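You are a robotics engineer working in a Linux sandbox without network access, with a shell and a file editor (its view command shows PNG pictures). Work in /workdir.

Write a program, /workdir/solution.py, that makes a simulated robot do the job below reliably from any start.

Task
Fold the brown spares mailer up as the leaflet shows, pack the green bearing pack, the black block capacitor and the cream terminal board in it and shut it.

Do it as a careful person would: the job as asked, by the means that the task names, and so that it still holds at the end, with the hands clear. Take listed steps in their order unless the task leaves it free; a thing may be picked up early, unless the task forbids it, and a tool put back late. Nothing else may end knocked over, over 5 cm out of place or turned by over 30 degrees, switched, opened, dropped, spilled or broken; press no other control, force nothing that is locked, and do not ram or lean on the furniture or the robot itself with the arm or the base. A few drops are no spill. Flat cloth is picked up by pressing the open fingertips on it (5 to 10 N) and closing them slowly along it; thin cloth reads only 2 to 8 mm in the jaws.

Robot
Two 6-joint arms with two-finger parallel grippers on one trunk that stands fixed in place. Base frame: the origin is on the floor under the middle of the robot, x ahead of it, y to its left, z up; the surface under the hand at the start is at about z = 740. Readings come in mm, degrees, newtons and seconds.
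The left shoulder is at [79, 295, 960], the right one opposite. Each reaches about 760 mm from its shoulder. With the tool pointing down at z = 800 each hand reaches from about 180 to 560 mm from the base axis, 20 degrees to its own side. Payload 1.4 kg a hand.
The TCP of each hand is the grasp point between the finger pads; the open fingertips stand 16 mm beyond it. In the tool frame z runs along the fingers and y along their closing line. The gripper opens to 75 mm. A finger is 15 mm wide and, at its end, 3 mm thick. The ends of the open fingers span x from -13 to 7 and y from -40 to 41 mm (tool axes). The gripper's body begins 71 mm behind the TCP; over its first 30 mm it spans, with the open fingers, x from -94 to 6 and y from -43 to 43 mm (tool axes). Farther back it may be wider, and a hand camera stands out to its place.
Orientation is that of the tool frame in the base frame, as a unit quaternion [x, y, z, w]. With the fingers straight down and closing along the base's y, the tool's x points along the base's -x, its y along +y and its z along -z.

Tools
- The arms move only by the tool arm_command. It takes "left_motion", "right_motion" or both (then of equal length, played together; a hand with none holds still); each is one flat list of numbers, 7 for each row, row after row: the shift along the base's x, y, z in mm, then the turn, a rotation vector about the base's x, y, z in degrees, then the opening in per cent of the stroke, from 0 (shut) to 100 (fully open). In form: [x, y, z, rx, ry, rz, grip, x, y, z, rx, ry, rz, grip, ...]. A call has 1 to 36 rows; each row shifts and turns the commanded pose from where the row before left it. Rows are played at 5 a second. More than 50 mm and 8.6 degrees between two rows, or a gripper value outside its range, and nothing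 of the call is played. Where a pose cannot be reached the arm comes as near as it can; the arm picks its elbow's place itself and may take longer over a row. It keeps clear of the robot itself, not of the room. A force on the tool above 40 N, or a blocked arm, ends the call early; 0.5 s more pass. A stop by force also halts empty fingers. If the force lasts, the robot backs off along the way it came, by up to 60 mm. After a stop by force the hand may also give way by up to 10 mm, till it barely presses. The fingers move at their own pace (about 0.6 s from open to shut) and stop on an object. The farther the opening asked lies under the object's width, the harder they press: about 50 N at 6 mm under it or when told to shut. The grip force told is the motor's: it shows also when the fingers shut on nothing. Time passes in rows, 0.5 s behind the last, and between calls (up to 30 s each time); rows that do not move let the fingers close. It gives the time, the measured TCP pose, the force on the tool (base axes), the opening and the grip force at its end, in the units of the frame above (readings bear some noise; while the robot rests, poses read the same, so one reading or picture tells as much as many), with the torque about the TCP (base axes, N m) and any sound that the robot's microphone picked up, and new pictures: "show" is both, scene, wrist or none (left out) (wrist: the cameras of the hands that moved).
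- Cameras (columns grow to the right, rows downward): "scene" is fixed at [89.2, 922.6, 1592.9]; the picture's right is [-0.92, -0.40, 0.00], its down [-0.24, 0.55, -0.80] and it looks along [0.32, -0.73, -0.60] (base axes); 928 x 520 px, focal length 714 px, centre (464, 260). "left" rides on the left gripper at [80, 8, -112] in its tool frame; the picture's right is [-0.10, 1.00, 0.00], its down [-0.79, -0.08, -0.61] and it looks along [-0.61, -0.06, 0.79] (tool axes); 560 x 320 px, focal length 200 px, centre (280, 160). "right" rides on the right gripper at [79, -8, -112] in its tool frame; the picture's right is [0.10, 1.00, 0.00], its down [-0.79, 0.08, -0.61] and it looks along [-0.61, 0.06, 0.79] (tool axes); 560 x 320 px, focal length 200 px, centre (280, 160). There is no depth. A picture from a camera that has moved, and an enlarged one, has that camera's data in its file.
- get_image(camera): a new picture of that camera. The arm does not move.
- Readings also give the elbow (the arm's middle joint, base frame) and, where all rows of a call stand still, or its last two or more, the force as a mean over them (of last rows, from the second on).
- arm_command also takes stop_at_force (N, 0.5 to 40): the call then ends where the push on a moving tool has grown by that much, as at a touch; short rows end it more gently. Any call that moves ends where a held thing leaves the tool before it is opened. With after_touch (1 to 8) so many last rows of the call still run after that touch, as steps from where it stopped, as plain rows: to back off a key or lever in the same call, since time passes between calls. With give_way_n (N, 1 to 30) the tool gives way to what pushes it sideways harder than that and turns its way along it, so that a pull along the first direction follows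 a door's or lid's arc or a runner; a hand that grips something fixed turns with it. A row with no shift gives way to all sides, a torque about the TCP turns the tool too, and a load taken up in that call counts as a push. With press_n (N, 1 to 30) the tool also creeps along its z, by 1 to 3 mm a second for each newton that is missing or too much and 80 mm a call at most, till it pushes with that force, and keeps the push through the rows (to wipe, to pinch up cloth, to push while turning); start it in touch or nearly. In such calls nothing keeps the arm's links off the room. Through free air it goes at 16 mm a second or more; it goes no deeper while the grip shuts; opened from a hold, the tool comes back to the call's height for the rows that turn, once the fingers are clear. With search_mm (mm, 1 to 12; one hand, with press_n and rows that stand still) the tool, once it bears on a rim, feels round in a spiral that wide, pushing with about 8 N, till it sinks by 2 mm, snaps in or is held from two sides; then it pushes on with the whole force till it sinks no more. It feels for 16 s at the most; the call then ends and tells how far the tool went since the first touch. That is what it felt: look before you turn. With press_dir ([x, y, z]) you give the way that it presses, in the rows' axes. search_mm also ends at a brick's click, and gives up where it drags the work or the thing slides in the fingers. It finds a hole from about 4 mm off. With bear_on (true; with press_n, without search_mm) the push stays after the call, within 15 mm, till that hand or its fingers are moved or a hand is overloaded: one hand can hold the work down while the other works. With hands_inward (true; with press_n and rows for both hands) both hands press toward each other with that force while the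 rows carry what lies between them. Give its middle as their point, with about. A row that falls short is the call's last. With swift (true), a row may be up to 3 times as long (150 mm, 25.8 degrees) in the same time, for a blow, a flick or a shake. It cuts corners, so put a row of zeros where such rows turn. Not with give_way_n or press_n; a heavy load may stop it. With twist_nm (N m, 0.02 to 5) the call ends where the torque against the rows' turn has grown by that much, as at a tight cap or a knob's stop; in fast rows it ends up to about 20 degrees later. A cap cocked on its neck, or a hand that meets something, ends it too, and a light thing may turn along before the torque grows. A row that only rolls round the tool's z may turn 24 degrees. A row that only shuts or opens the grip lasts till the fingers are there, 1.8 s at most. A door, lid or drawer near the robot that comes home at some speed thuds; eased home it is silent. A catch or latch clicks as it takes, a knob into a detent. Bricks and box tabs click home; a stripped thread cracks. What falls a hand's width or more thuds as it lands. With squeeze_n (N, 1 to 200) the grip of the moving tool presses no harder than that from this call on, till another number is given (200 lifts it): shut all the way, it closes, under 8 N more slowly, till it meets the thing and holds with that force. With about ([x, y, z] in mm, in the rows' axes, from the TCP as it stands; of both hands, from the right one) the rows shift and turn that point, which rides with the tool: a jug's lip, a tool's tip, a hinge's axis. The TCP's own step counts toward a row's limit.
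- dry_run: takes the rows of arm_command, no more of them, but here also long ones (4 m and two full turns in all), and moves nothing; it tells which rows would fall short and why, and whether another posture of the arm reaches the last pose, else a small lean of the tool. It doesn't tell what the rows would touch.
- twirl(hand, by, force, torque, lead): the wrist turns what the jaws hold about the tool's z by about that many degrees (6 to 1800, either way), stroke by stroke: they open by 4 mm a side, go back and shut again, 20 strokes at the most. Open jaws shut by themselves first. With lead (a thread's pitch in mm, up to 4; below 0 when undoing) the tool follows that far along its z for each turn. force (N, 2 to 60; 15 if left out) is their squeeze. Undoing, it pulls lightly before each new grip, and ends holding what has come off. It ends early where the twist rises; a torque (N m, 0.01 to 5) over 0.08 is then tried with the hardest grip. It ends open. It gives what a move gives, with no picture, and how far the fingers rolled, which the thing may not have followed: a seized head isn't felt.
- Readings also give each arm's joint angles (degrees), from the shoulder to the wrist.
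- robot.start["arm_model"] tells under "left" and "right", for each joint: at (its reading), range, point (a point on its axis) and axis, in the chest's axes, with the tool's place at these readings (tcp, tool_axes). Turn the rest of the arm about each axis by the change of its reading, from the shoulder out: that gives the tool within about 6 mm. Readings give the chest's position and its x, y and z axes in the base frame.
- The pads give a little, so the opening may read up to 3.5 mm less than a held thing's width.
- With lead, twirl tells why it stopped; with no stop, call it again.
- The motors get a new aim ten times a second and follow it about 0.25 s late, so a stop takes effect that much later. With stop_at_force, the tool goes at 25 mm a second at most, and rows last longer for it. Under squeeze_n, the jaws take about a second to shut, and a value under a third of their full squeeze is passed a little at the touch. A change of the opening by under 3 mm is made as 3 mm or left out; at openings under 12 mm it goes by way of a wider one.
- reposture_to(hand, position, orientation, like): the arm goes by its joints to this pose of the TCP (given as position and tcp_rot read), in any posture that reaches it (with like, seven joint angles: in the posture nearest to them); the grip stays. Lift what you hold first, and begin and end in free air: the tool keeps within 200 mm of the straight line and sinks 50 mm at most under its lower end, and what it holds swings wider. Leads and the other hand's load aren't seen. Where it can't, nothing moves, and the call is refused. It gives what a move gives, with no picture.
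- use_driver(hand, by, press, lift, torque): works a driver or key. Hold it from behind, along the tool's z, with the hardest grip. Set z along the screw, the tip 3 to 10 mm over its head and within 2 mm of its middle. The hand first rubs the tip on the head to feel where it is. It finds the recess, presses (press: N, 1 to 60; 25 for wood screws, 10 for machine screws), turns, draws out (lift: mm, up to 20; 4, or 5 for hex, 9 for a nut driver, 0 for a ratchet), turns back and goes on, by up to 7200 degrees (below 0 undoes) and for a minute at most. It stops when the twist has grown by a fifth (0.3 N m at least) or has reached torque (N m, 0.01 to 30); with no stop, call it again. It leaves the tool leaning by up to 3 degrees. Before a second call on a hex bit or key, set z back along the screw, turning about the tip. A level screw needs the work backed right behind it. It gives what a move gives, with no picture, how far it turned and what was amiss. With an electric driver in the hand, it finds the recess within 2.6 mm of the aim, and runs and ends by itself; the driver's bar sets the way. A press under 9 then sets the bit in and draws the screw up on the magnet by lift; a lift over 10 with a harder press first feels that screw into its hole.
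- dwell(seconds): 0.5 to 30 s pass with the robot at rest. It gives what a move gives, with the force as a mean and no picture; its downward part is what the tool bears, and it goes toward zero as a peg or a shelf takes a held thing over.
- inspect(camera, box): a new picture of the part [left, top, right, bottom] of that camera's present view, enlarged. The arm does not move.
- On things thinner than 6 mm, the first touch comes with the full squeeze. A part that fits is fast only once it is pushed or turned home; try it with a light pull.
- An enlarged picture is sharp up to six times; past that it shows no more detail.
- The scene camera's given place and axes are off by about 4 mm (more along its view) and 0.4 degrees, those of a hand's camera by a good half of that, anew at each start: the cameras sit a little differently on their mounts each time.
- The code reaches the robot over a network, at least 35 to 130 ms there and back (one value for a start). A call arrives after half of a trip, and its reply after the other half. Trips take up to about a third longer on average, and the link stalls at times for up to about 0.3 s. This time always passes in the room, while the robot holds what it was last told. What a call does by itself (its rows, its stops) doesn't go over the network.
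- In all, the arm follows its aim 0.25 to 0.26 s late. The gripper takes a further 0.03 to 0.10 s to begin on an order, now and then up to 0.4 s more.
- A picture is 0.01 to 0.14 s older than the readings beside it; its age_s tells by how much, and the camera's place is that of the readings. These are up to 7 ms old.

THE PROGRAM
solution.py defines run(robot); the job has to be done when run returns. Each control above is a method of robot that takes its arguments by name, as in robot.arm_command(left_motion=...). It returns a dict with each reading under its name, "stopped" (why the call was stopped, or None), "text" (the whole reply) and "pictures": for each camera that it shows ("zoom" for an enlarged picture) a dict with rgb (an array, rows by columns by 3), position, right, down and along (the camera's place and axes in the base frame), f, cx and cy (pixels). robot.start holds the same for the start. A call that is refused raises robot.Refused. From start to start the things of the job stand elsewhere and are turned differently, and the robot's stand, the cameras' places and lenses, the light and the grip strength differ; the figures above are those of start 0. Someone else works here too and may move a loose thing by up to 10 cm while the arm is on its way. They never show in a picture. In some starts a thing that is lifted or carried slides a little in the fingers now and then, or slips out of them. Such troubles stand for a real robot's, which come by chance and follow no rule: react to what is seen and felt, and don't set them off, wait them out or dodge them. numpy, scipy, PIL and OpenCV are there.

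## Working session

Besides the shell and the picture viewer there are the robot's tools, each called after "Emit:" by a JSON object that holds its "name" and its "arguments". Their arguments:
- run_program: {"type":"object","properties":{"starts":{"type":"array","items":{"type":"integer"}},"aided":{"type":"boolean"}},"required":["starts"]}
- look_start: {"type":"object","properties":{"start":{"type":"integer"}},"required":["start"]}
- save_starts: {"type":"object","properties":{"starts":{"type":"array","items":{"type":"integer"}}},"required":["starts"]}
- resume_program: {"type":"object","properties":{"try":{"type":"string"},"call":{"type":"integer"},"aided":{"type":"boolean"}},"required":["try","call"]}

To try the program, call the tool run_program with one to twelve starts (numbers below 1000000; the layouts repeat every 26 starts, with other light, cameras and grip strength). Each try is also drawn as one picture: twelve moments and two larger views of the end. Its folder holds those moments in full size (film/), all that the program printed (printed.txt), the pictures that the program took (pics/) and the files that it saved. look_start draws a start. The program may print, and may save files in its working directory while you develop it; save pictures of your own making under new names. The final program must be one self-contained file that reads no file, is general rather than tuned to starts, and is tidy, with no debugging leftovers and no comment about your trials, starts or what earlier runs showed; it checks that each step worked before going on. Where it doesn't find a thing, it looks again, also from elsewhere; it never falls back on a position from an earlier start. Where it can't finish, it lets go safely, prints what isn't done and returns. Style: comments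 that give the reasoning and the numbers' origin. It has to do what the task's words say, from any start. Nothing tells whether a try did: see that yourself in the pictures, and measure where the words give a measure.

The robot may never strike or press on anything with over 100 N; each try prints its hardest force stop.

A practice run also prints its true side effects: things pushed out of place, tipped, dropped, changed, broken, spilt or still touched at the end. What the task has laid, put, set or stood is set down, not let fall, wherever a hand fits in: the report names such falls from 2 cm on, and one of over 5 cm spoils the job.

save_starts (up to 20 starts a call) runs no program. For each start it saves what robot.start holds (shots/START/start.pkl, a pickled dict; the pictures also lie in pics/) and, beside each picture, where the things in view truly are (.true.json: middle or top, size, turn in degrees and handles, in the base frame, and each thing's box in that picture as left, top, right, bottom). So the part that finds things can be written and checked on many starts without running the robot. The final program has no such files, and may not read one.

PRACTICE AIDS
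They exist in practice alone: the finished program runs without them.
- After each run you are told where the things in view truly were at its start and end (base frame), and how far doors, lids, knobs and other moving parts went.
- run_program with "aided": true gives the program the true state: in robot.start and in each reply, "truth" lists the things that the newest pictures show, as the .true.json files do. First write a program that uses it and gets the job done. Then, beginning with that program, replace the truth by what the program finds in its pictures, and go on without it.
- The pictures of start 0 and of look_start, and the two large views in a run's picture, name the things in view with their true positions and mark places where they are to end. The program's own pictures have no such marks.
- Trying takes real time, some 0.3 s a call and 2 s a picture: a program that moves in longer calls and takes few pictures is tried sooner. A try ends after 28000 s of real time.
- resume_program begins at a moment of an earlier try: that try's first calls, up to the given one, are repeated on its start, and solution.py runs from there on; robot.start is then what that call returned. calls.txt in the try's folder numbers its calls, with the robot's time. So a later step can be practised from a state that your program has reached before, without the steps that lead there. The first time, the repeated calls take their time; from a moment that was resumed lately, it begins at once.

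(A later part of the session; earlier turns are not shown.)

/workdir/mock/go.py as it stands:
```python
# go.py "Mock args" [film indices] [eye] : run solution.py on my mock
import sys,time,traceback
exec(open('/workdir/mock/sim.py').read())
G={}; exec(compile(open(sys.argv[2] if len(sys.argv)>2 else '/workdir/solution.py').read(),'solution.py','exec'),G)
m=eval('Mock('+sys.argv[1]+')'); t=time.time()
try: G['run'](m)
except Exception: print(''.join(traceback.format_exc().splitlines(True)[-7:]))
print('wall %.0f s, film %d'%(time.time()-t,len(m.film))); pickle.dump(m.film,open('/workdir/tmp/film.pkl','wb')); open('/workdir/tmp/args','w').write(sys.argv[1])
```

```bash
cd /workdir; cat src/f_watch.py src/h_place.py
```

```text
# Joint readings, the same for both arms. At REST a hand waits high beside the mailer and its camera
# has all of it in view. The SURVEY postures keep each hand to its own side, 75 mm over the table or
# more, and were chosen so that together they best pin down the errors of the working postures.
REST = (16, -9, 98, 76, 77, -37)
SURVEY = [REST, (54, -11, 124, 67, 117, -80), (-2, 49, 65, 73, 55, -93), (-1, 29, 97, 76, 50, -91),
          (46, -3, 150, -7, 119, -56), (54, -15, 144, 35, 140, -8), (12, 51, 78, 76, 54, 47),
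          (18, 37, 98, 58, 60, 59), (-28, 18, 123, 25, 29, 93), REST, (12, 15, 138, -15, 53, -33),
          (14, 12, 136, 4, 43, -45), REST]
LOOKOUTS = [REST, (-12, 5, 100, 70, 85, -10), (10, 25, 65, 75, 85, 30)]
FIXED = (1e-3, 1e-3)
WIDE = (30, 22, 16, 12, 8, 6, 4, 3, 2, 2)


def sight_blank(view, guesses):
    """Fit this view's camera to the flat blank. Gives the blank's place that did it, the moved view
    and the covariance of its camera, or None if under 90 of the rim's 230 points show."""
    best = (90, None)
    for box in guesses:
        moved = copy.copy(view)
        (found,), covariance = fit(box, [moved], FIXED, {}, WIDE)
        if found > best[0]:
            best = found, (box, moved, covariance[-7:-1, -7:-1])
    return best[1]


def adjust_arm(arm, shots):
    """Find the joints' offsets, the foot's shift and tilt and the camera's mount that bring the
    camera to where each picture of the blank shows it to have been. Gives each picture's misfit."""
    def misfits(values):
        arm.offset, arm.shift, arm.tilt, arm.mount = np.split(values, [6, 9, 11])
        for q, position, axes, weight in shots:
            p, now = arm.camera(q)
            yield weight @ np.r_[axes.T @ (p - position), rotvec(axes.T @ now)]

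    # The errors' usual sizes. The arms' weight tips the trunk forward by about a degree.
    spread = np.repeat([3, 15, 0.6, 2.3, 4.5, 0.25], [6, 3, 2, 2, 1, 3])
    usual = -1.0 * (np.arange(17) == 10)
    values = least_squares(lambda v: np.concatenate([*misfits(v), (v - usual) / spread]),
                           np.r_[arm.offset, arm.shift, arm.tilt, arm.mount], loss="soft_l1",
                           f_scale=2, x_scale="jac", max_nfev=4).x
    return [np.linalg.norm(misfit) for misfit in misfits(values)]


class Watch(Rig):
    """What the cameras tell: the arms' errors, and where the mailer and the parts are."""

    def __init__(self, robot):
        super().__init__(robot)
        self.parts = the_parts()
        self.eyes = {name: View(picture, picture["position"], camera_axes(picture), (6, 0.5))
                     for name, picture in robot.start["pictures"].items()}

    def rest(self, arm, gap=OPEN):
        arm.posture(REST, gap)

    def stand_by(self, posture=REST):
        """Bring both hands, which are clear of the work, to a posture and let them come to rest."""
        for arm in self.arms:
            if arm.rows or np.abs(arm.wanted - posture).max() > 1:
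                arm.posture(posture, OPEN).wait(2)
        self.play()

    def view(self, camera, points=None, slack=(1.5, 0.25)):
        """A new view by that camera, enlarged to what shows these points if any are given."""
        eye = self.eyes[camera]
        if camera != "scene":
            eye.position, eye.axes = getattr(self, camera).camera()
        if points is None:
            picture = self.robot.get_image(camera=camera)["pictures"][camera]
        else:
            pixels = eye.project(points)
            low = np.clip(pixels.min(0), 0, eye.size - 60)
            box = [int(v) for v in (*low, *np.clip(pixels.max(0), low + 60, eye.size))]
            picture = self.robot.inspect(camera=camera, box=box)["pictures"]["zoom"]
        hands = self.left.hand() + self.right.hand()
        return View(picture, eye.position, eye.axes, slack, eye.cast, hands)

    def views(self, points=None, posture=REST):
        """Use all three cameras, with the hands in that posture."""
        self.stand_by(posture)
        return [self.view(camera, points) for camera in self.eyes]

    def round_mailer(self, margin, angles={}):
        axes, origins = self.box.but(angles).placed()
        rim = np.einsum("pij,pj->pi", axes[RIM_PANELS], RIM_POINTS) + origins[RIM_PANELS]
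        return np.vstack([rim + margin * way for way in (X, -X, Y, -Y, Z)])

    # ---- calibration

    def calibrate(self):
        """The flat blank is the target: its die-cut is known and it lies on the table. The scene
        camera says where, and both arms are then brought to agree with that. The survey counts
        only if the blank lay still meanwhile."""
        for posture in LOOKOUTS * 2:
            for arm in self.arms:
                arm.posture(posture)
            self.play()
            view = self.view("scene", slack=(6, 0.5))
            if not (seen := sight_blank(view, flat_candidates([view]))):
                continue
            self.box = seen[0]
            view = self.view("scene", self.round_mailer(40), (6, 0.5))
            fit(self.box, [view], (30, 5), {}, WIDE)
            self.eyes["scene"].position, self.eyes["scene"].axes = view.position, view.axes
            views = self.survey()
            after = copy.copy(self.box)
            (found,), _ = fit(after, [self.view("scene", self.round_mailer(40), FIXED)], (10, 3), {})
            moved = np.linalg.norm(after.centre - self.box.centre) + 3 * abs(after.yaw - self.box.yaw)
            print('   moved', moved, found)  #d
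            if views and found > 90 and moved < 2.5:
                return views
        raise Stuck("the flat blank could not be measured")

    def survey(self):
        """Gives the views taken, or none if too few of them agree on an arm's errors."""
        shots, misfits, views = {arm: [] for arm in self.arms}, {}, []
        for posture in SURVEY:
            for arm in self.arms:
                arm.posture(posture, OPEN).wait(2)
            self.play(show="wrist")
            for arm in self.arms:
                view = View(self.reply["pictures"][arm.name], *arm.camera(), (30, 5),
                            self.eyes[arm.name].cast, arm.hand())
                if not (seen := sight_blank(view, [self.box]) or sight_blank(view, flat_candidates([view]))):
                    continue
                box, view, covariance = seen
                back = turn(Z, self.box.yaw - box.yaw)
                view.position = [*self.box.centre, 0] + back @ (view.position - [*box.centre, 0])
                view.axes = back @ view.axes
                # The readings' rounding adds some 0.07 degree and 0.3 mm to each picture's error.
                weight = np.linalg.cholesky(np.linalg.inv(
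                    covariance + np.diag(np.repeat([0.3, 0.07], 3) ** 2))).T
                shots[arm].append((arm.q, view.position, view.axes, weight))
                misfits[arm] = adjust_arm(arm, shots[arm])
                views.append(view)
        for arm in self.arms: print('  ', arm.name, np.array(misfits[arm]), arm.offset, arm.shift, arm.tilt, arm.mount)  #d
        return views if all(np.sum(np.less(misfits.get(arm, []), 5)) >= 6 for arm in self.arms) else []

    # ---- the parts

    def floor_at(self, centre):
        """The height of what a part lies on there: the card, or the table."""
        place = (complex(*centre) - complex(*self.box.centre)) / heading(self.box.yaw)
        panel = SHEET[tuple(np.clip([place.imag + 300, place.real + 300], 0, 599).astype(int))]
        flat = panel and all(abs(self.box.angles[name]) < 25 for name in lineage(NAMES[panel - 1]))
        return TABLE + CARD * bool(flat)

    def spot(self, part, views, guesses, least=1.12):
        """Put the part where it matches the views best near one of the guesses, if well enough."""
        score, centre, yaw = max((match_part(part, views, guess, self.floor_at(guess))
                                  for guess in guesses), key=lambda match: match[0])
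        print('   spot', part.name, f'{score:.2f}', centre, yaw)  #d
        if score > least:
            part.centre, part.yaw, part.floor = centre, yaw, self.floor_at(centre)
        return score > least

    def find(self, part, views=()):
        """Seek a part all over the table, from other places too if it doesn't show."""
        views = list(views)
        for posture in [None] * bool(views) + LOOKOUTS:
            views += self.views(posture=posture) if posture else []
            guesses = part_candidates(part, views)
            if self.spot(part, views, guesses):
                return
        raise Stuck(f"the {part.name} was not found")

    # ---- the mailer

    def look(self, expected={}, loose=None):
        """Measure the mailer after a step that should have left some creases at these angles."""
        loose = list(expected) if loose is None else loose
        points = np.vstack([self.round_mailer(60), self.round_mailer(60, expected)])
        for posture in [REST, *LOOKOUTS]:
            views = self.views(points, posture)
            score, share, box = locate(self.box.but(expected), views, loose)
            if share < 0.8 or any(abs(box.angles[name] - expected[name]) > 15 for name in expected):
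                score, share, box = max((score, share, box), locate(self.box, views, loose),
                                        key=lambda match: match[0])
            self.looked(views, expected, loose, share, box)  #d
            if share > 0.7 and (points is None or np.linalg.norm(box.centre - self.box.centre) < 40):
                self.box = box
                return
            points = None
        raise Stuck("the mailer was lost from sight")

    def look_flat(self):
        for posture in LOOKOUTS:
            views = self.views(posture=posture)
            found, box = max(((sum(fit(box, copy.deepcopy(views), (30, 5), {}, WIDE)[0]), box)
                              for box in flat_candidates(views, 2)), key=lambda match: match[0])
            print('   flat', found, box.centre, box.yaw)  #d
            if found > 200:
                self.box = box.but(self.box.angles)
                return
        raise Stuck("the blank was lost from sight")

# ------------------------------------------------------- bringing the blank in front of the robot

# Places on the right half of the flat blank's rim that a fingertip can push, with the bearing of
# the inward normal there.
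RIM = [(40, -114.3, 90), (75, -114.3, 90), (137.3, -80, 180), (165, -53.3, 90), (190, -52, 90),
       (209, 0, 180), (212, 30, 180), (212, -30, 180), (165, 53.3, 270), (190, 52, 270),
       (137.3, 80, 180), (125.8, 182, 180), (105, 207.7, 251), (72.3, 245, 180), (30, 276, 270)]
GYRATION = 135.0    # the mean lever of the table's friction about the centroid
DIG = 0.45          # rubber fingertips grip the table by about 1, so they jam near 1; see Arm.digs
OUTLINE = np.array([complex(*corner[:2]) for *_, outline in PANELS.values() for corner in outline])


def pushes():
    """Contact, inward normal, pole and turn of each push tried. While the fingertip sticks to the
    rim, friction's ellipsoidal limit surface makes the blank turn about a pole fixed in it."""
    found = []
    for x, y, bearing in RIM + [(-x, y, 180 - bearing) for x, y, bearing in RIM]:
        for slant in (-20, 0, 20):
            contact, force = complex(x, y), heading(bearing + slant)
            rate = (np.conj(contact - CENTROID) * force).imag / GYRATION ** 2
            pole = CENTROID + 1j * force / rate
            found += [(contact, heading(bearing), pole, np.sign(rate) * length / abs(contact - pole))
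                      for length in (8, 16, 30, 50, 80, 120, 170)]
    contact, normal, pole, angle = np.array(found).T
    return contact, normal, pole, angle.real


class Placer(Handler):
    def flat_goal(self):
        """A place for the flat blank, clear of the leaflet and other things. Its wings are in easy
        reach at x = 380, but the front of its base has to be on the table."""
        goals = (np.arange(HOME, 340, -5)[:, None] + 1j * np.arange(-25, 16, 10)).ravel()
        room = self.table.at(self.table.room, goals[:, None] + heading(-90) * OUTLINE).min(1)
        best = max(380, self.table.edge + 57)
        return goals[np.argmax(10 * np.minimum(room, 14) - np.abs(goals.real - best) - np.abs(goals.imag + 5))]

    def room(self):
        """The table's room with the parts counted as things in the way."""
        return np.min([self.table.room] + [np.abs(self.table.places - complex(*part.centre)) - 33
                                           for part in self.parts], axis=0)

    def ranked_pushes(self, goal):
        """The pushes in the order of their worth, looking three pushes ahead."""
        contact, normal, pole, angle = pushes()
        feet = np.array([complex(*arm.points[0][:2]) for arm in self.arms])
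        edge, room = self.table.edge, self.room()
        centre, yaw = np.array([complex(*self.box.centre)]), np.array([heading(self.box.yaw)])
        start = centre + yaw * CENTROID
        first, total, ranking = np.arange(len(pole))[None], 0, []
        for weight in (1, 1.5, 2):
            centre, yaw = centre[:, None], yaw[:, None]
            path = [centre + yaw * (pole + (contact - pole) * np.exp(1j * angle * part))
                    for part in (0, 0.5, 1)]
            entry = self.table.at(room, path[0] - 18 * yaw * normal)
            poses = [(centre + yaw * pole * (1 - np.exp(1j * angle * part)), yaw * np.exp(1j * angle * part))
                     for part in (0.5, 1)]
            centre, yaw = poses[1]
            middle = centre + yaw * CENTROID
            span = np.abs(np.array(path)[..., None] - feet)
            fine = ((np.real(path).min(0) > max(edge + 15, 235)) & (entry > 14)
                    & ((span.max(0) < 570) & (span.min(0) > 230)).any(-1)
                    & (middle.real > min(edge + 70, start.real))
                    & (middle.real < max(goal.real + 90, start.real))
                    & (np.abs(middle.imag) < max(70, np.abs(start.imag))))
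            off = middle - goal - heading(-90) * CENTROID
            cost = np.sqrt(off.real ** 2 + 0.3 * off.imag ** 2 + (150 * np.angle(yaw * 1j)) ** 2)
            total = np.where(fine, total + weight * np.maximum(cost, 4), np.inf).ravel()
            best = np.argsort(total)[:4000]
            for place, way in poses:
                rim = place.ravel()[best, None] + way.ravel()[best, None] * OUTLINE
                total[best] += 8 * np.maximum(10 - self.table.at(room, rim), 0).sum(1)
            best = best[np.argsort(total[best])][:250]
            first, total = np.broadcast_to(first, fine.shape).ravel()[best, None], total[best, None]
            centre, yaw = centre.ravel()[best], yaw.ravel()[best]
            ranking = [*first[np.isfinite(total)], *ranking]
        return list(dict.fromkeys(ranking))

    def push_blank(self, goal, skip=0):
        """One push at the rim, with the shut fingertips sliding on the table."""
        centre, yaw = complex(*self.box.centre), heading(self.box.yaw)
        for index in self.ranked_pushes(goal)[skip:60]:
            contact, normal, pole, angle = (column[index] for column in pushes())
            track = [contact - 18 * normal] + [pole + (contact - 4 * normal - pole) * np.exp(1j * a)
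                                               for a in np.linspace(0, angle, 5)]
            track = [np.array([p.real, p.imag, TABLE]) for p in centre + yaw * np.array(track)]
            for roll, lean in product((0, 70, -70), (5, -5, 15, 25, 35)):
                for arm in sorted(self.arms, key=lambda a: np.linalg.norm(a.points[0] - track[3])):
                    out = unit((track[3] - arm.points[0]) * [1, 1, 0])
                    axes = attitude(out * sin(lean) - Z * cos(lean), turn(Z, roll) @ -out)
                    if (all(arm.reaches(p, axes) for p in (track[0], track[5], track[3],
                                                          track[0] + 60 * Z, track[5] + 90 * Z))
                            and all(arm.digs(a, axes, unit(b - a)) < DIG for a, b in zip(track, track[1:]))):
                        print('   push',arm.name,contact,lean,roll,'-> %.0f %.0f %.0f'%((q:=centre+yaw*pole*(1-np.exp(1j*angle))).real,q.imag,self.box.yaw+np.degrees(angle))); self.predicted=q,self.box.yaw+np.degrees(angle)  #d
                        return self.slide_tip(arm, [p + lowest(axes) * Z for p in track], axes)
        raise Stuck("no hand reaches a rim of the blank to push it into place")

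    def slide_tip(self, arm, track, axes):
        arm.swing(track[0] + 60 * Z, axes, gap=0).to(track[0] + 8 * Z)
        self.settle(arm, 3)
        arm.to(track[0], speed=40).to(push=-6 * Z)
        for a, b in zip(track, track[1:]):
            arm.to(b, push=-6 * Z + 5 * unit(b - a), speed=70)
        arm.wait(1).to(push=-4 * Z).to(by=3 * Z - 3 * unit(track[-1] - track[-2]))
        self.lift(arm)

    def place_blank(self, goal):
        """Turn the front wall toward the robot, where both hands reach all of the mailer."""
        skip = 0
        self.look_flat()
        for _ in range(25):
            before = self.box
            off = complex(*before.centre) - goal
            if abs(off.real) < 8 and abs(off.imag) < 22 and abs(wrap(before.yaw + 90)) < 5:
                return
            self.attempt(self.push_blank, goal, skip)
            self.look_flat()
            moved = np.linalg.norm(self.box.centre - before.centre) + 2 * abs(wrap(self.box.yaw - before.yaw))
            skip = 0 if moved > 2.5 else skip + 1
        raise Stuck("the blank could not be pushed into place")

    def set_out(self):
        views = self.calibrate()
        for part in self.parts:
            self.find(part, views)
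        self.table = Table(views, self.box, self.parts)
        goal = self.flat_goal()
        print('edge', self.table.edge, 'goal', goal)  #d
        self.park(goal)
        self.place_blank(goal)
```

```bash
cd /workdir; cat src/g_parts.py
```

```text
# ------------------------------------------------------------------------------ moving the parts

HOME = 412              # both hands reach all of the mailer with the middle of its base at this x
PACKING_LEAN = 20       # keeps the gripper's body off the lid while the fingers are in the box
LEANS = range(10, 51, 5)        # beyond 50 degrees the hand's camera meets the table


class Dropped(Stuck):
    pass


def grip_pose(centre, floor, bearing, lean):
    """The pose that has a part's middle between the pads and the fingertips 5 mm over what it lies
    on. The hand leans toward its camera's side, which has this bearing."""
    camera = turn(Z, bearing) @ X
    axes = attitude(-camera * sin(lean) - Z * cos(lean), camera)
    pad = axes @ [-5, 0, -8] - camera * max(0, lean - 40)      # a far part is taken by its near end
    return np.array([*(centre - pad[:2]), floor + 5 + lowest(axes)]), axes


def across_length(part):
    """The quarter turns from a part's yaw at which the jaws close along its length."""
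    return range(4) if part.size[0] == part.size[1] else (1, 3)


class Handler(Watch):
    def lift(self, arm, height=90):
        """Queue the way straight up to this height over the table."""
        arm.to(by=Z * max(0, TABLE + height - arm.pose(arm.wanted)[0][2]), speed=200)

    def retreat(self):
        """After a stop: lay a held part back, let go of the card and draw both hands clear."""
        for arm in self.arms:
            arm.cancel()
        for arm in self.arms:
            source, arm.source = arm.source, None
            with suppress(Stuck):
                if source and arm.opening > 20:
                    self.lift(arm, 85)
                    self.set_down(arm.swing(source[0] + 80 * Z, source[1]), *source, arm.opening)
                arm.to().wait(2, min(OPEN, arm.opening + 15))
                if arm.pose()[0][2] < TABLE + 150:
                    arm.back(70)
                self.lift(arm, 150)
            with suppress(Stopped):
                self.play(squeeze_n=200)
        if self.astray:
            for arm in self.arms:
                self.reposture(arm, REST)
            self.astray = False
        self.stand_by()

    def attempt(self, step, *details):
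        """Do a step and stand by, or back off if it goes wrong. Tells whether it went through."""
        try:
            step(*details)
            self.stand_by()
            return True
        except (Stopped, OutOfReach, Dropped) as trouble:
            print('TROUBLE', repr(trouble))  #d
            self.retreat()
            return False

    def grips(self, arm, part, quarters, leans):
        """The reachable grips of a part as (bearing, lean). First come those that lean least, roll
        the wrist least and keep the open fingers away from the other parts. A part that is only
        to be shifted may be taken askew if need be."""
        found = []
        for skews in [(0,), (15, -15), (30, -30)][:len(leans)]:
            for bearing in np.add.outer(part.yaw + 90 * np.array(quarters), skews).ravel():
                for lean in leans:
                    p, axes = grip_pose(part.centre, part.floor, bearing, lean)
                    if arm.reaches(p, axes) and arm.reaches(p + 50 * Z, axes):
                        tight = max(0, *(48 - np.linalg.norm(p[:2] + side * axes[:2, 1] - other.centre)
                                         for other in self.parts if other is not part for side in (-41, 41)))
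                        found.append((lean + abs(arm.solve(p, axes)[5]) / 10 + 4 * tight, bearing, lean))
                        break
            if found:
                break
        return [grip[1:] for grip in sorted(found)]

    def close_up(self, arm, part):
        """Measure a part with the camera of the hand that hovers over it."""
        view = self.view(arm.name, corners((130, 130, 25), *part.centre, part.floor))
        return self.spot(part, [view], [part.centre], 0.9)

    def pick(self, arm, part, quarters, leans):
        """Take up a part. Gives the grip's bearing and lean, the part's width in the jaws and how
        far toward the camera's side it lies off the pads, or None if no such grip is in reach."""
        for _ in range(5):
            if not (grips := self.grips(arm, part, quarters, leans)):
                return None
            hover, axes = grip_pose(part.centre, part.floor, *grips[0])
            arm.swing(hover + 50 * Z, axes, OPEN).wait(2)
            self.play()
            if not self.close_up(arm, part):
                self.lift(arm, 150)
                self.find(part)
                continue
            near = [grip for grip in self.grips(arm, part, quarters, leans)
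                    if abs(wrap(grip[0] - grips[0][0])) < 35]
            if not near or np.linalg.norm(part.centre - hover[:2]) > 25:
                continue
            bearing, lean = near[0]
            p, axes = grip_pose(part.centre, part.floor, bearing, lean)
            arm.to(p + 27 * Z, axes)
            self.settle(arm, 2)
            arm.to(p, speed=60)
            self.settle(arm, 2.5, 1)
            print('   grip miss', arm.miss(), 'lean', lean)  #d
            off = arm.miss() @ turn(Z, bearing) @ X
            if arm.miss()[2] > -7:      # else a fingertip stands on something
                arm.wait(4, 0)
                self.play()
                # Across the capacitor the fingers fit between its lugs, 9 mm in.
                width = part.size[int(abs(sin(bearing - part.yaw)) < 0.7)]
                print('   opening', arm.opening, width)  #d
                if -14 < arm.opening - width < 4 + 50 * abs(sin(2 * (bearing - part.yaw))):
                    arm.source, width = (p, axes), arm.opening + 1.5
                    arm.to(by=32 * Z, speed=80)
                    return bearing, lean, width, off
            arm.wait(3, OPEN).to(by=50 * Z)
        raise Stuck(f"the {part.name} could not be picked up")

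    def lower(self, arm, p, axes, width):
        """Lower the held part to 7 mm over its place. Gives the height by which it hangs up."""
        self.play()
        if arm.opening > width - 8:
            arm.to(p + 7 * Z, axes, speed=70)
            self.play()
            if arm.miss()[2] > -6:
                self.settle(arm, 2, 2)
        if arm.opening < width - 8:
            raise Dropped("a part slipped from the fingers")
        return -arm.miss()[2]

    def set_down(self, arm, p, axes, width, slide=0):
        """Let the held part bear on what is under it, slide it along and let go."""
        self.lower(arm, p, axes, width)
        arm.to(p - Z, speed=30).to(push=-2 * Z)
        if np.any(slide):
            arm.to(by=slide, push=1.2 * unit(slide) - Z, speed=25)
        arm.wait(1).to().wait(2, width + 9)
        arm.source = None

    def shift_part(self, arm, part, costs):
        """Lay a part at the cheapest of the table's places that this hand reaches, if it can be
        turned so that it can later be packed from there."""
        if not (held := self.pick(arm, part, range(4), LEANS)):
            raise Stuck(f"the {part.name} is out of reach")
        taken, lean, width, _ = held
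        laid = copy.copy(part)
        laid.floor, options = TABLE, []
        for cell in np.argsort(costs, axis=None)[:400:20]:
            laid.centre = self.table.grid.reshape(-1, 3)[cell, :2]
            inward = np.angle(complex(*(arm.points[0][:2] - laid.centre)), deg=True)
            for bearing in inward + np.array([0, 22, -22, 45, -45, 70, -70]):
                p, axes = grip_pose(laid.centre, TABLE, bearing, lean)
                if arm.reaches(p, axes) and arm.reaches(p + 50 * Z, axes):
                    laid.yaw = part.yaw + bearing - taken
                    packable = any(arm.reaches(*grip_pose(laid.centre, TABLE, laid.yaw + 90 * quarter, PACKING_LEAN), 10)
                                   for quarter in across_length(part))
                    options.append((not packable, len(options), p, axes, laid.centre, laid.yaw))
            if options:
                break
        else:
            options = [(True, 0, *grip_pose(part.centre, part.floor, taken, lean), part.centre, part.yaw)]
        _, _, p, axes, part.centre, part.yaw = min(options)
        part.floor = self.floor_at(part.centre)
        arm.swing(p + 35 * Z, axes)
        self.set_down(arm, p, axes, width)
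        arm.to(by=50 * Z, gap=min(OPEN, width + 20)).wait(2)
        self.play()
        seen = self.close_up(arm, part)
        self.lift(arm, 110)
        if not seen:
            self.find(part)

    def parking_costs(self, arm, part, goal):
        """How ill each place on the table suits a part while the mailer is placed and folded."""
        table, places = self.table, self.table.places
        centroids = np.linspace(complex(*self.box.centre) + heading(self.box.yaw) * CENTROID,
                                goal + heading(-90) * CENTROID, 5)
        # How far to the side the hands pass low over the table while they fold, with a part's radius.
        swept = np.interp(places.real - HOME, [40, 70, 195, 225, 265, 300], [355, 330, 330, 265, 265, 150])
        reach = np.abs(places - complex(*arm.points[0][:2]))
        lacks = [(8, 48 - table.room), (8, table.edge + 40 - places.real), (8, 255 - places.real),
                 (5, 50 - table.distance(table.under(self.box))),
                 (1, 280 - np.abs(places[..., None] - centroids).min(2)),
                 (3, swept + (places - goal).imag * arm.side),
                 (1, reach - 500), (5, reach - 590), (5, 230 - reach)]
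        lacks += [(5, 85 - np.abs(places - complex(*other.centre)))
                  for other in self.parts if other is not part]
        return sum(weight * np.maximum(lack, 0) for weight, lack in lacks)

    def hand_for(self, part):
        """The hand on the part's side, unless only the other one reaches it."""
        near = self.left if part.centre[1] > 0 else self.right
        return near if self.grips(near, part, range(4), LEANS) else self.other(near)

    def park(self, goal):
        """Move the parts off the blank and out of the way of its turning and folding."""
        for _ in range(7):
            gains = []
            for part in self.parts:
                arm = self.hand_for(part)
                costs = self.parking_costs(arm, part, goal)
                now = self.table.at(costs, complex(*part.centre))
                costs = costs + 0.05 * np.abs(self.table.places - complex(*part.centre))
                gains.append((now - costs.min(), arm, part, costs))
            gain, arm, part, costs = max(gains, key=lambda option: option[0])
            print('   gains', [round(g[0]) for g in gains], 'best', round(costs.min()))  #d
            if gain < 30:
                return
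            if not self.attempt(self.shift_part, arm, part, costs):
                self.find(part)

    def in_box(self, part):
        """A part's outline in the mailer's frame."""
        outline = corners(part.size) @ turn(Z, part.yaw).T + [*(part.centre - self.box.centre), 0]
        return outline @ turn(Z, self.box.yaw)

    def packed(self, part):
        return (np.abs(self.in_box(part).mean(0)[:2]) < (75, 50)).all()

    def free_span(self, side):
        """The ends of the free stretch along the box on that side of the parts that are in it."""
        taken = [side * self.in_box(part)[:, 0] for part in self.parts if self.packed(part)]
        return side * np.max(taken), side * INSIDE

    def pack_part(self, part, side, middle):
        """The parts lie across the box in a row. The first goes to `middle`; the others are lowered
        halfway between it and a side wall, then slid up to it, which leaves room for the wings."""
        arm = self.hand_for(part)
        f, box = self.box.frame(arm), self.box.frame(self.right)
        if not (held := self.pick(arm, part, across_length(part), [PACKING_LEAN])):
            self.shift_part(arm, part, np.abs(self.table.places - complex(*f.at(200, 10, 0)[:2])))
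            if not (held := self.pick(arm, part, across_length(part), [PACKING_LEAN])):
                raise OutOfReach(f"the {part.name} lies the wrong way round")
        _, _, width, off = held
        x, slide, floor = middle, 0, TABLE + CARD
        if side:
            near, far = self.free_span(side)
            spare = (abs(far - near) - part.size[1]) / 2
            x, slide = (near + far) / 2, -side * np.clip(spare - 1, 0, 12)
            if spare < 2:       # no room is left on the floor, but the box is high enough for two layers
                x, floor = np.clip(x, -40, 40), floor + 20
        here = f.axes.T @ (arm.pose(arm.wanted)[0] - f.origin)
        outward = self.box.yaw + (0 if arm.side > 0 else 180)
        p, axes = grip_pose(box.at(x - arm.side * off, -3, 0)[:2], floor, outward, PACKING_LEAN)
        arm.to(f.at(max(here[0], 200), here[1], here[2])).swing(f.at(190, -12, here[2]), axes)
        arm.to(f.at(150, -12, 82))
        for _ in range(3):
            arm.to(np.r_[p[:2], TABLE + 82] + f.way(0, -5, 0))
            self.settle(arm, 3, 2)
            hang = self.lower(arm, p, axes, width)
            print('   hang', hang)  #d
            if hang < 6:
                break
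            p = p + box.way(4 * side * (1 if hang < 25 else -1), 0, 0)      # off its neighbour, or the wall
        else:
            raise Stopped(f"the {part.name} doesn't go in")
        self.set_down(arm, p, axes, width, box.way(slide, 0, 0))
        arm.to(by=f.way(0, -3, 75), speed=80).wait(2)
        self.play()
        part.centre, part.yaw, part.floor = box.at(x + slide, -3, 0)[:2], self.box.yaw + 90, floor
        self.close_up(arm, part)
        self.lift(arm, 130)

    def pack(self):
        left, first, right = sorted(self.parts, key=lambda part: -part.centre[1])
        for part, side in ((first, 0), (left, -1), (right, 1)):
            for _ in range(4):
                if not self.attempt(self.pack_part, part, side, (left.size[1] - right.size[1]) / 2):
                    self.find(part)
                self.look({}, ["lid"])
                if self.packed(part):
                    break
            else:
                raise Stuck(f"the {part.name} could not be packed")
```

```bash
cd /workdir; sed -n 180,210p src/m_job.py; cat lg.sh mk.sh; ls mock; wc -l mock/*.py
```

```text
        self.take(self.robot.dwell(seconds=seconds))

    def walls(self):
        self.fold({"front wall": (16, 9)}, self.prise, self.right, (45, -WALL), -Y, 57.8)
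        arms = sorted(self.arms, key=lambda arm: np.linalg.norm(self.box.frame(arm).at(100, 174, 0) - arm.points[0]))
        save(self, 'prised')  #d
        self.fold({"back wall": (82, 65)}, self.back_wall, arms,
                  loose=["back wall", "lid", "left lid wing", "right lid wing"])
        save(self, 'back')  #d
        for _ in range(3):
            if self.box.centre[0] < HOME - 8:
                self.attempt(self.tow, self.left)
                self.look()
        self.fold({"front wall": (86, 70)}, self.front_wall)
        save(self, 'walls')  #d

    def prise_wing(self, arm, effort):
        self.prise(arm, (WING, 174), X, 48.8, effort, top=30, force=16)

    def back_wall(self, arms, effort):
        arm = arms[effort % 2]
        wing = SIDES[arm.side] + "lid wing"
        if self.box.angles["back wall"] < 22 and self.box.angles[wing] < 12:
            self.fold({wing: (17, 12)}, self.prise_wing, arm)
        self.hold(self.other(arm), 10, -3, (-0.15, 0.85, -1), X)
        self.crease_back(arm)
        self.release(arm)

    def tow(self, arm):
        """Draw the mailer away from the robot by the foot of its back wall."""
        f = self.box.frame(arm)
#!/bin/bash
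# lg.sh run from to : compact log
sed -n "/${2:-.}/,/${3:-ZZZZ}/p" /workdir/runs/$1/log.txt | grep -v "File \|~~~\|^    [a-z]\|<function\|^before\|^after\|^moved\|\^\^\^" | sed 's/ dq \[[^]]*\]//; s/  */ /g; s/\[ /[/g; s/,tilt0//; s/; the commanded pose.*//; s/out of reach, approached as far as the arm can/OOR/' | awk '{ if ($0 ~ /^ (r|l) tip|^ share/) printf " %s", $0; else printf "\n%s", $0 } END {print ""}' | cut -c1-230
#!/bin/bash
# mk.sh main.py "mock args"
cd /workdir; cat src/[a-z]_*.py src/dev.py $1 > tmp/s1.py; OMP_NUM_THREADS=1 timeout 550 python3 mock/go.py "$2" tmp/s1.py
clear.py
go.py
sim.py
tr.py
view.py
   24 mock/clear.py
    8 mock/go.py
  130 mock/sim.py
   10 mock/tr.py
    5 mock/view.py
  177 total
```

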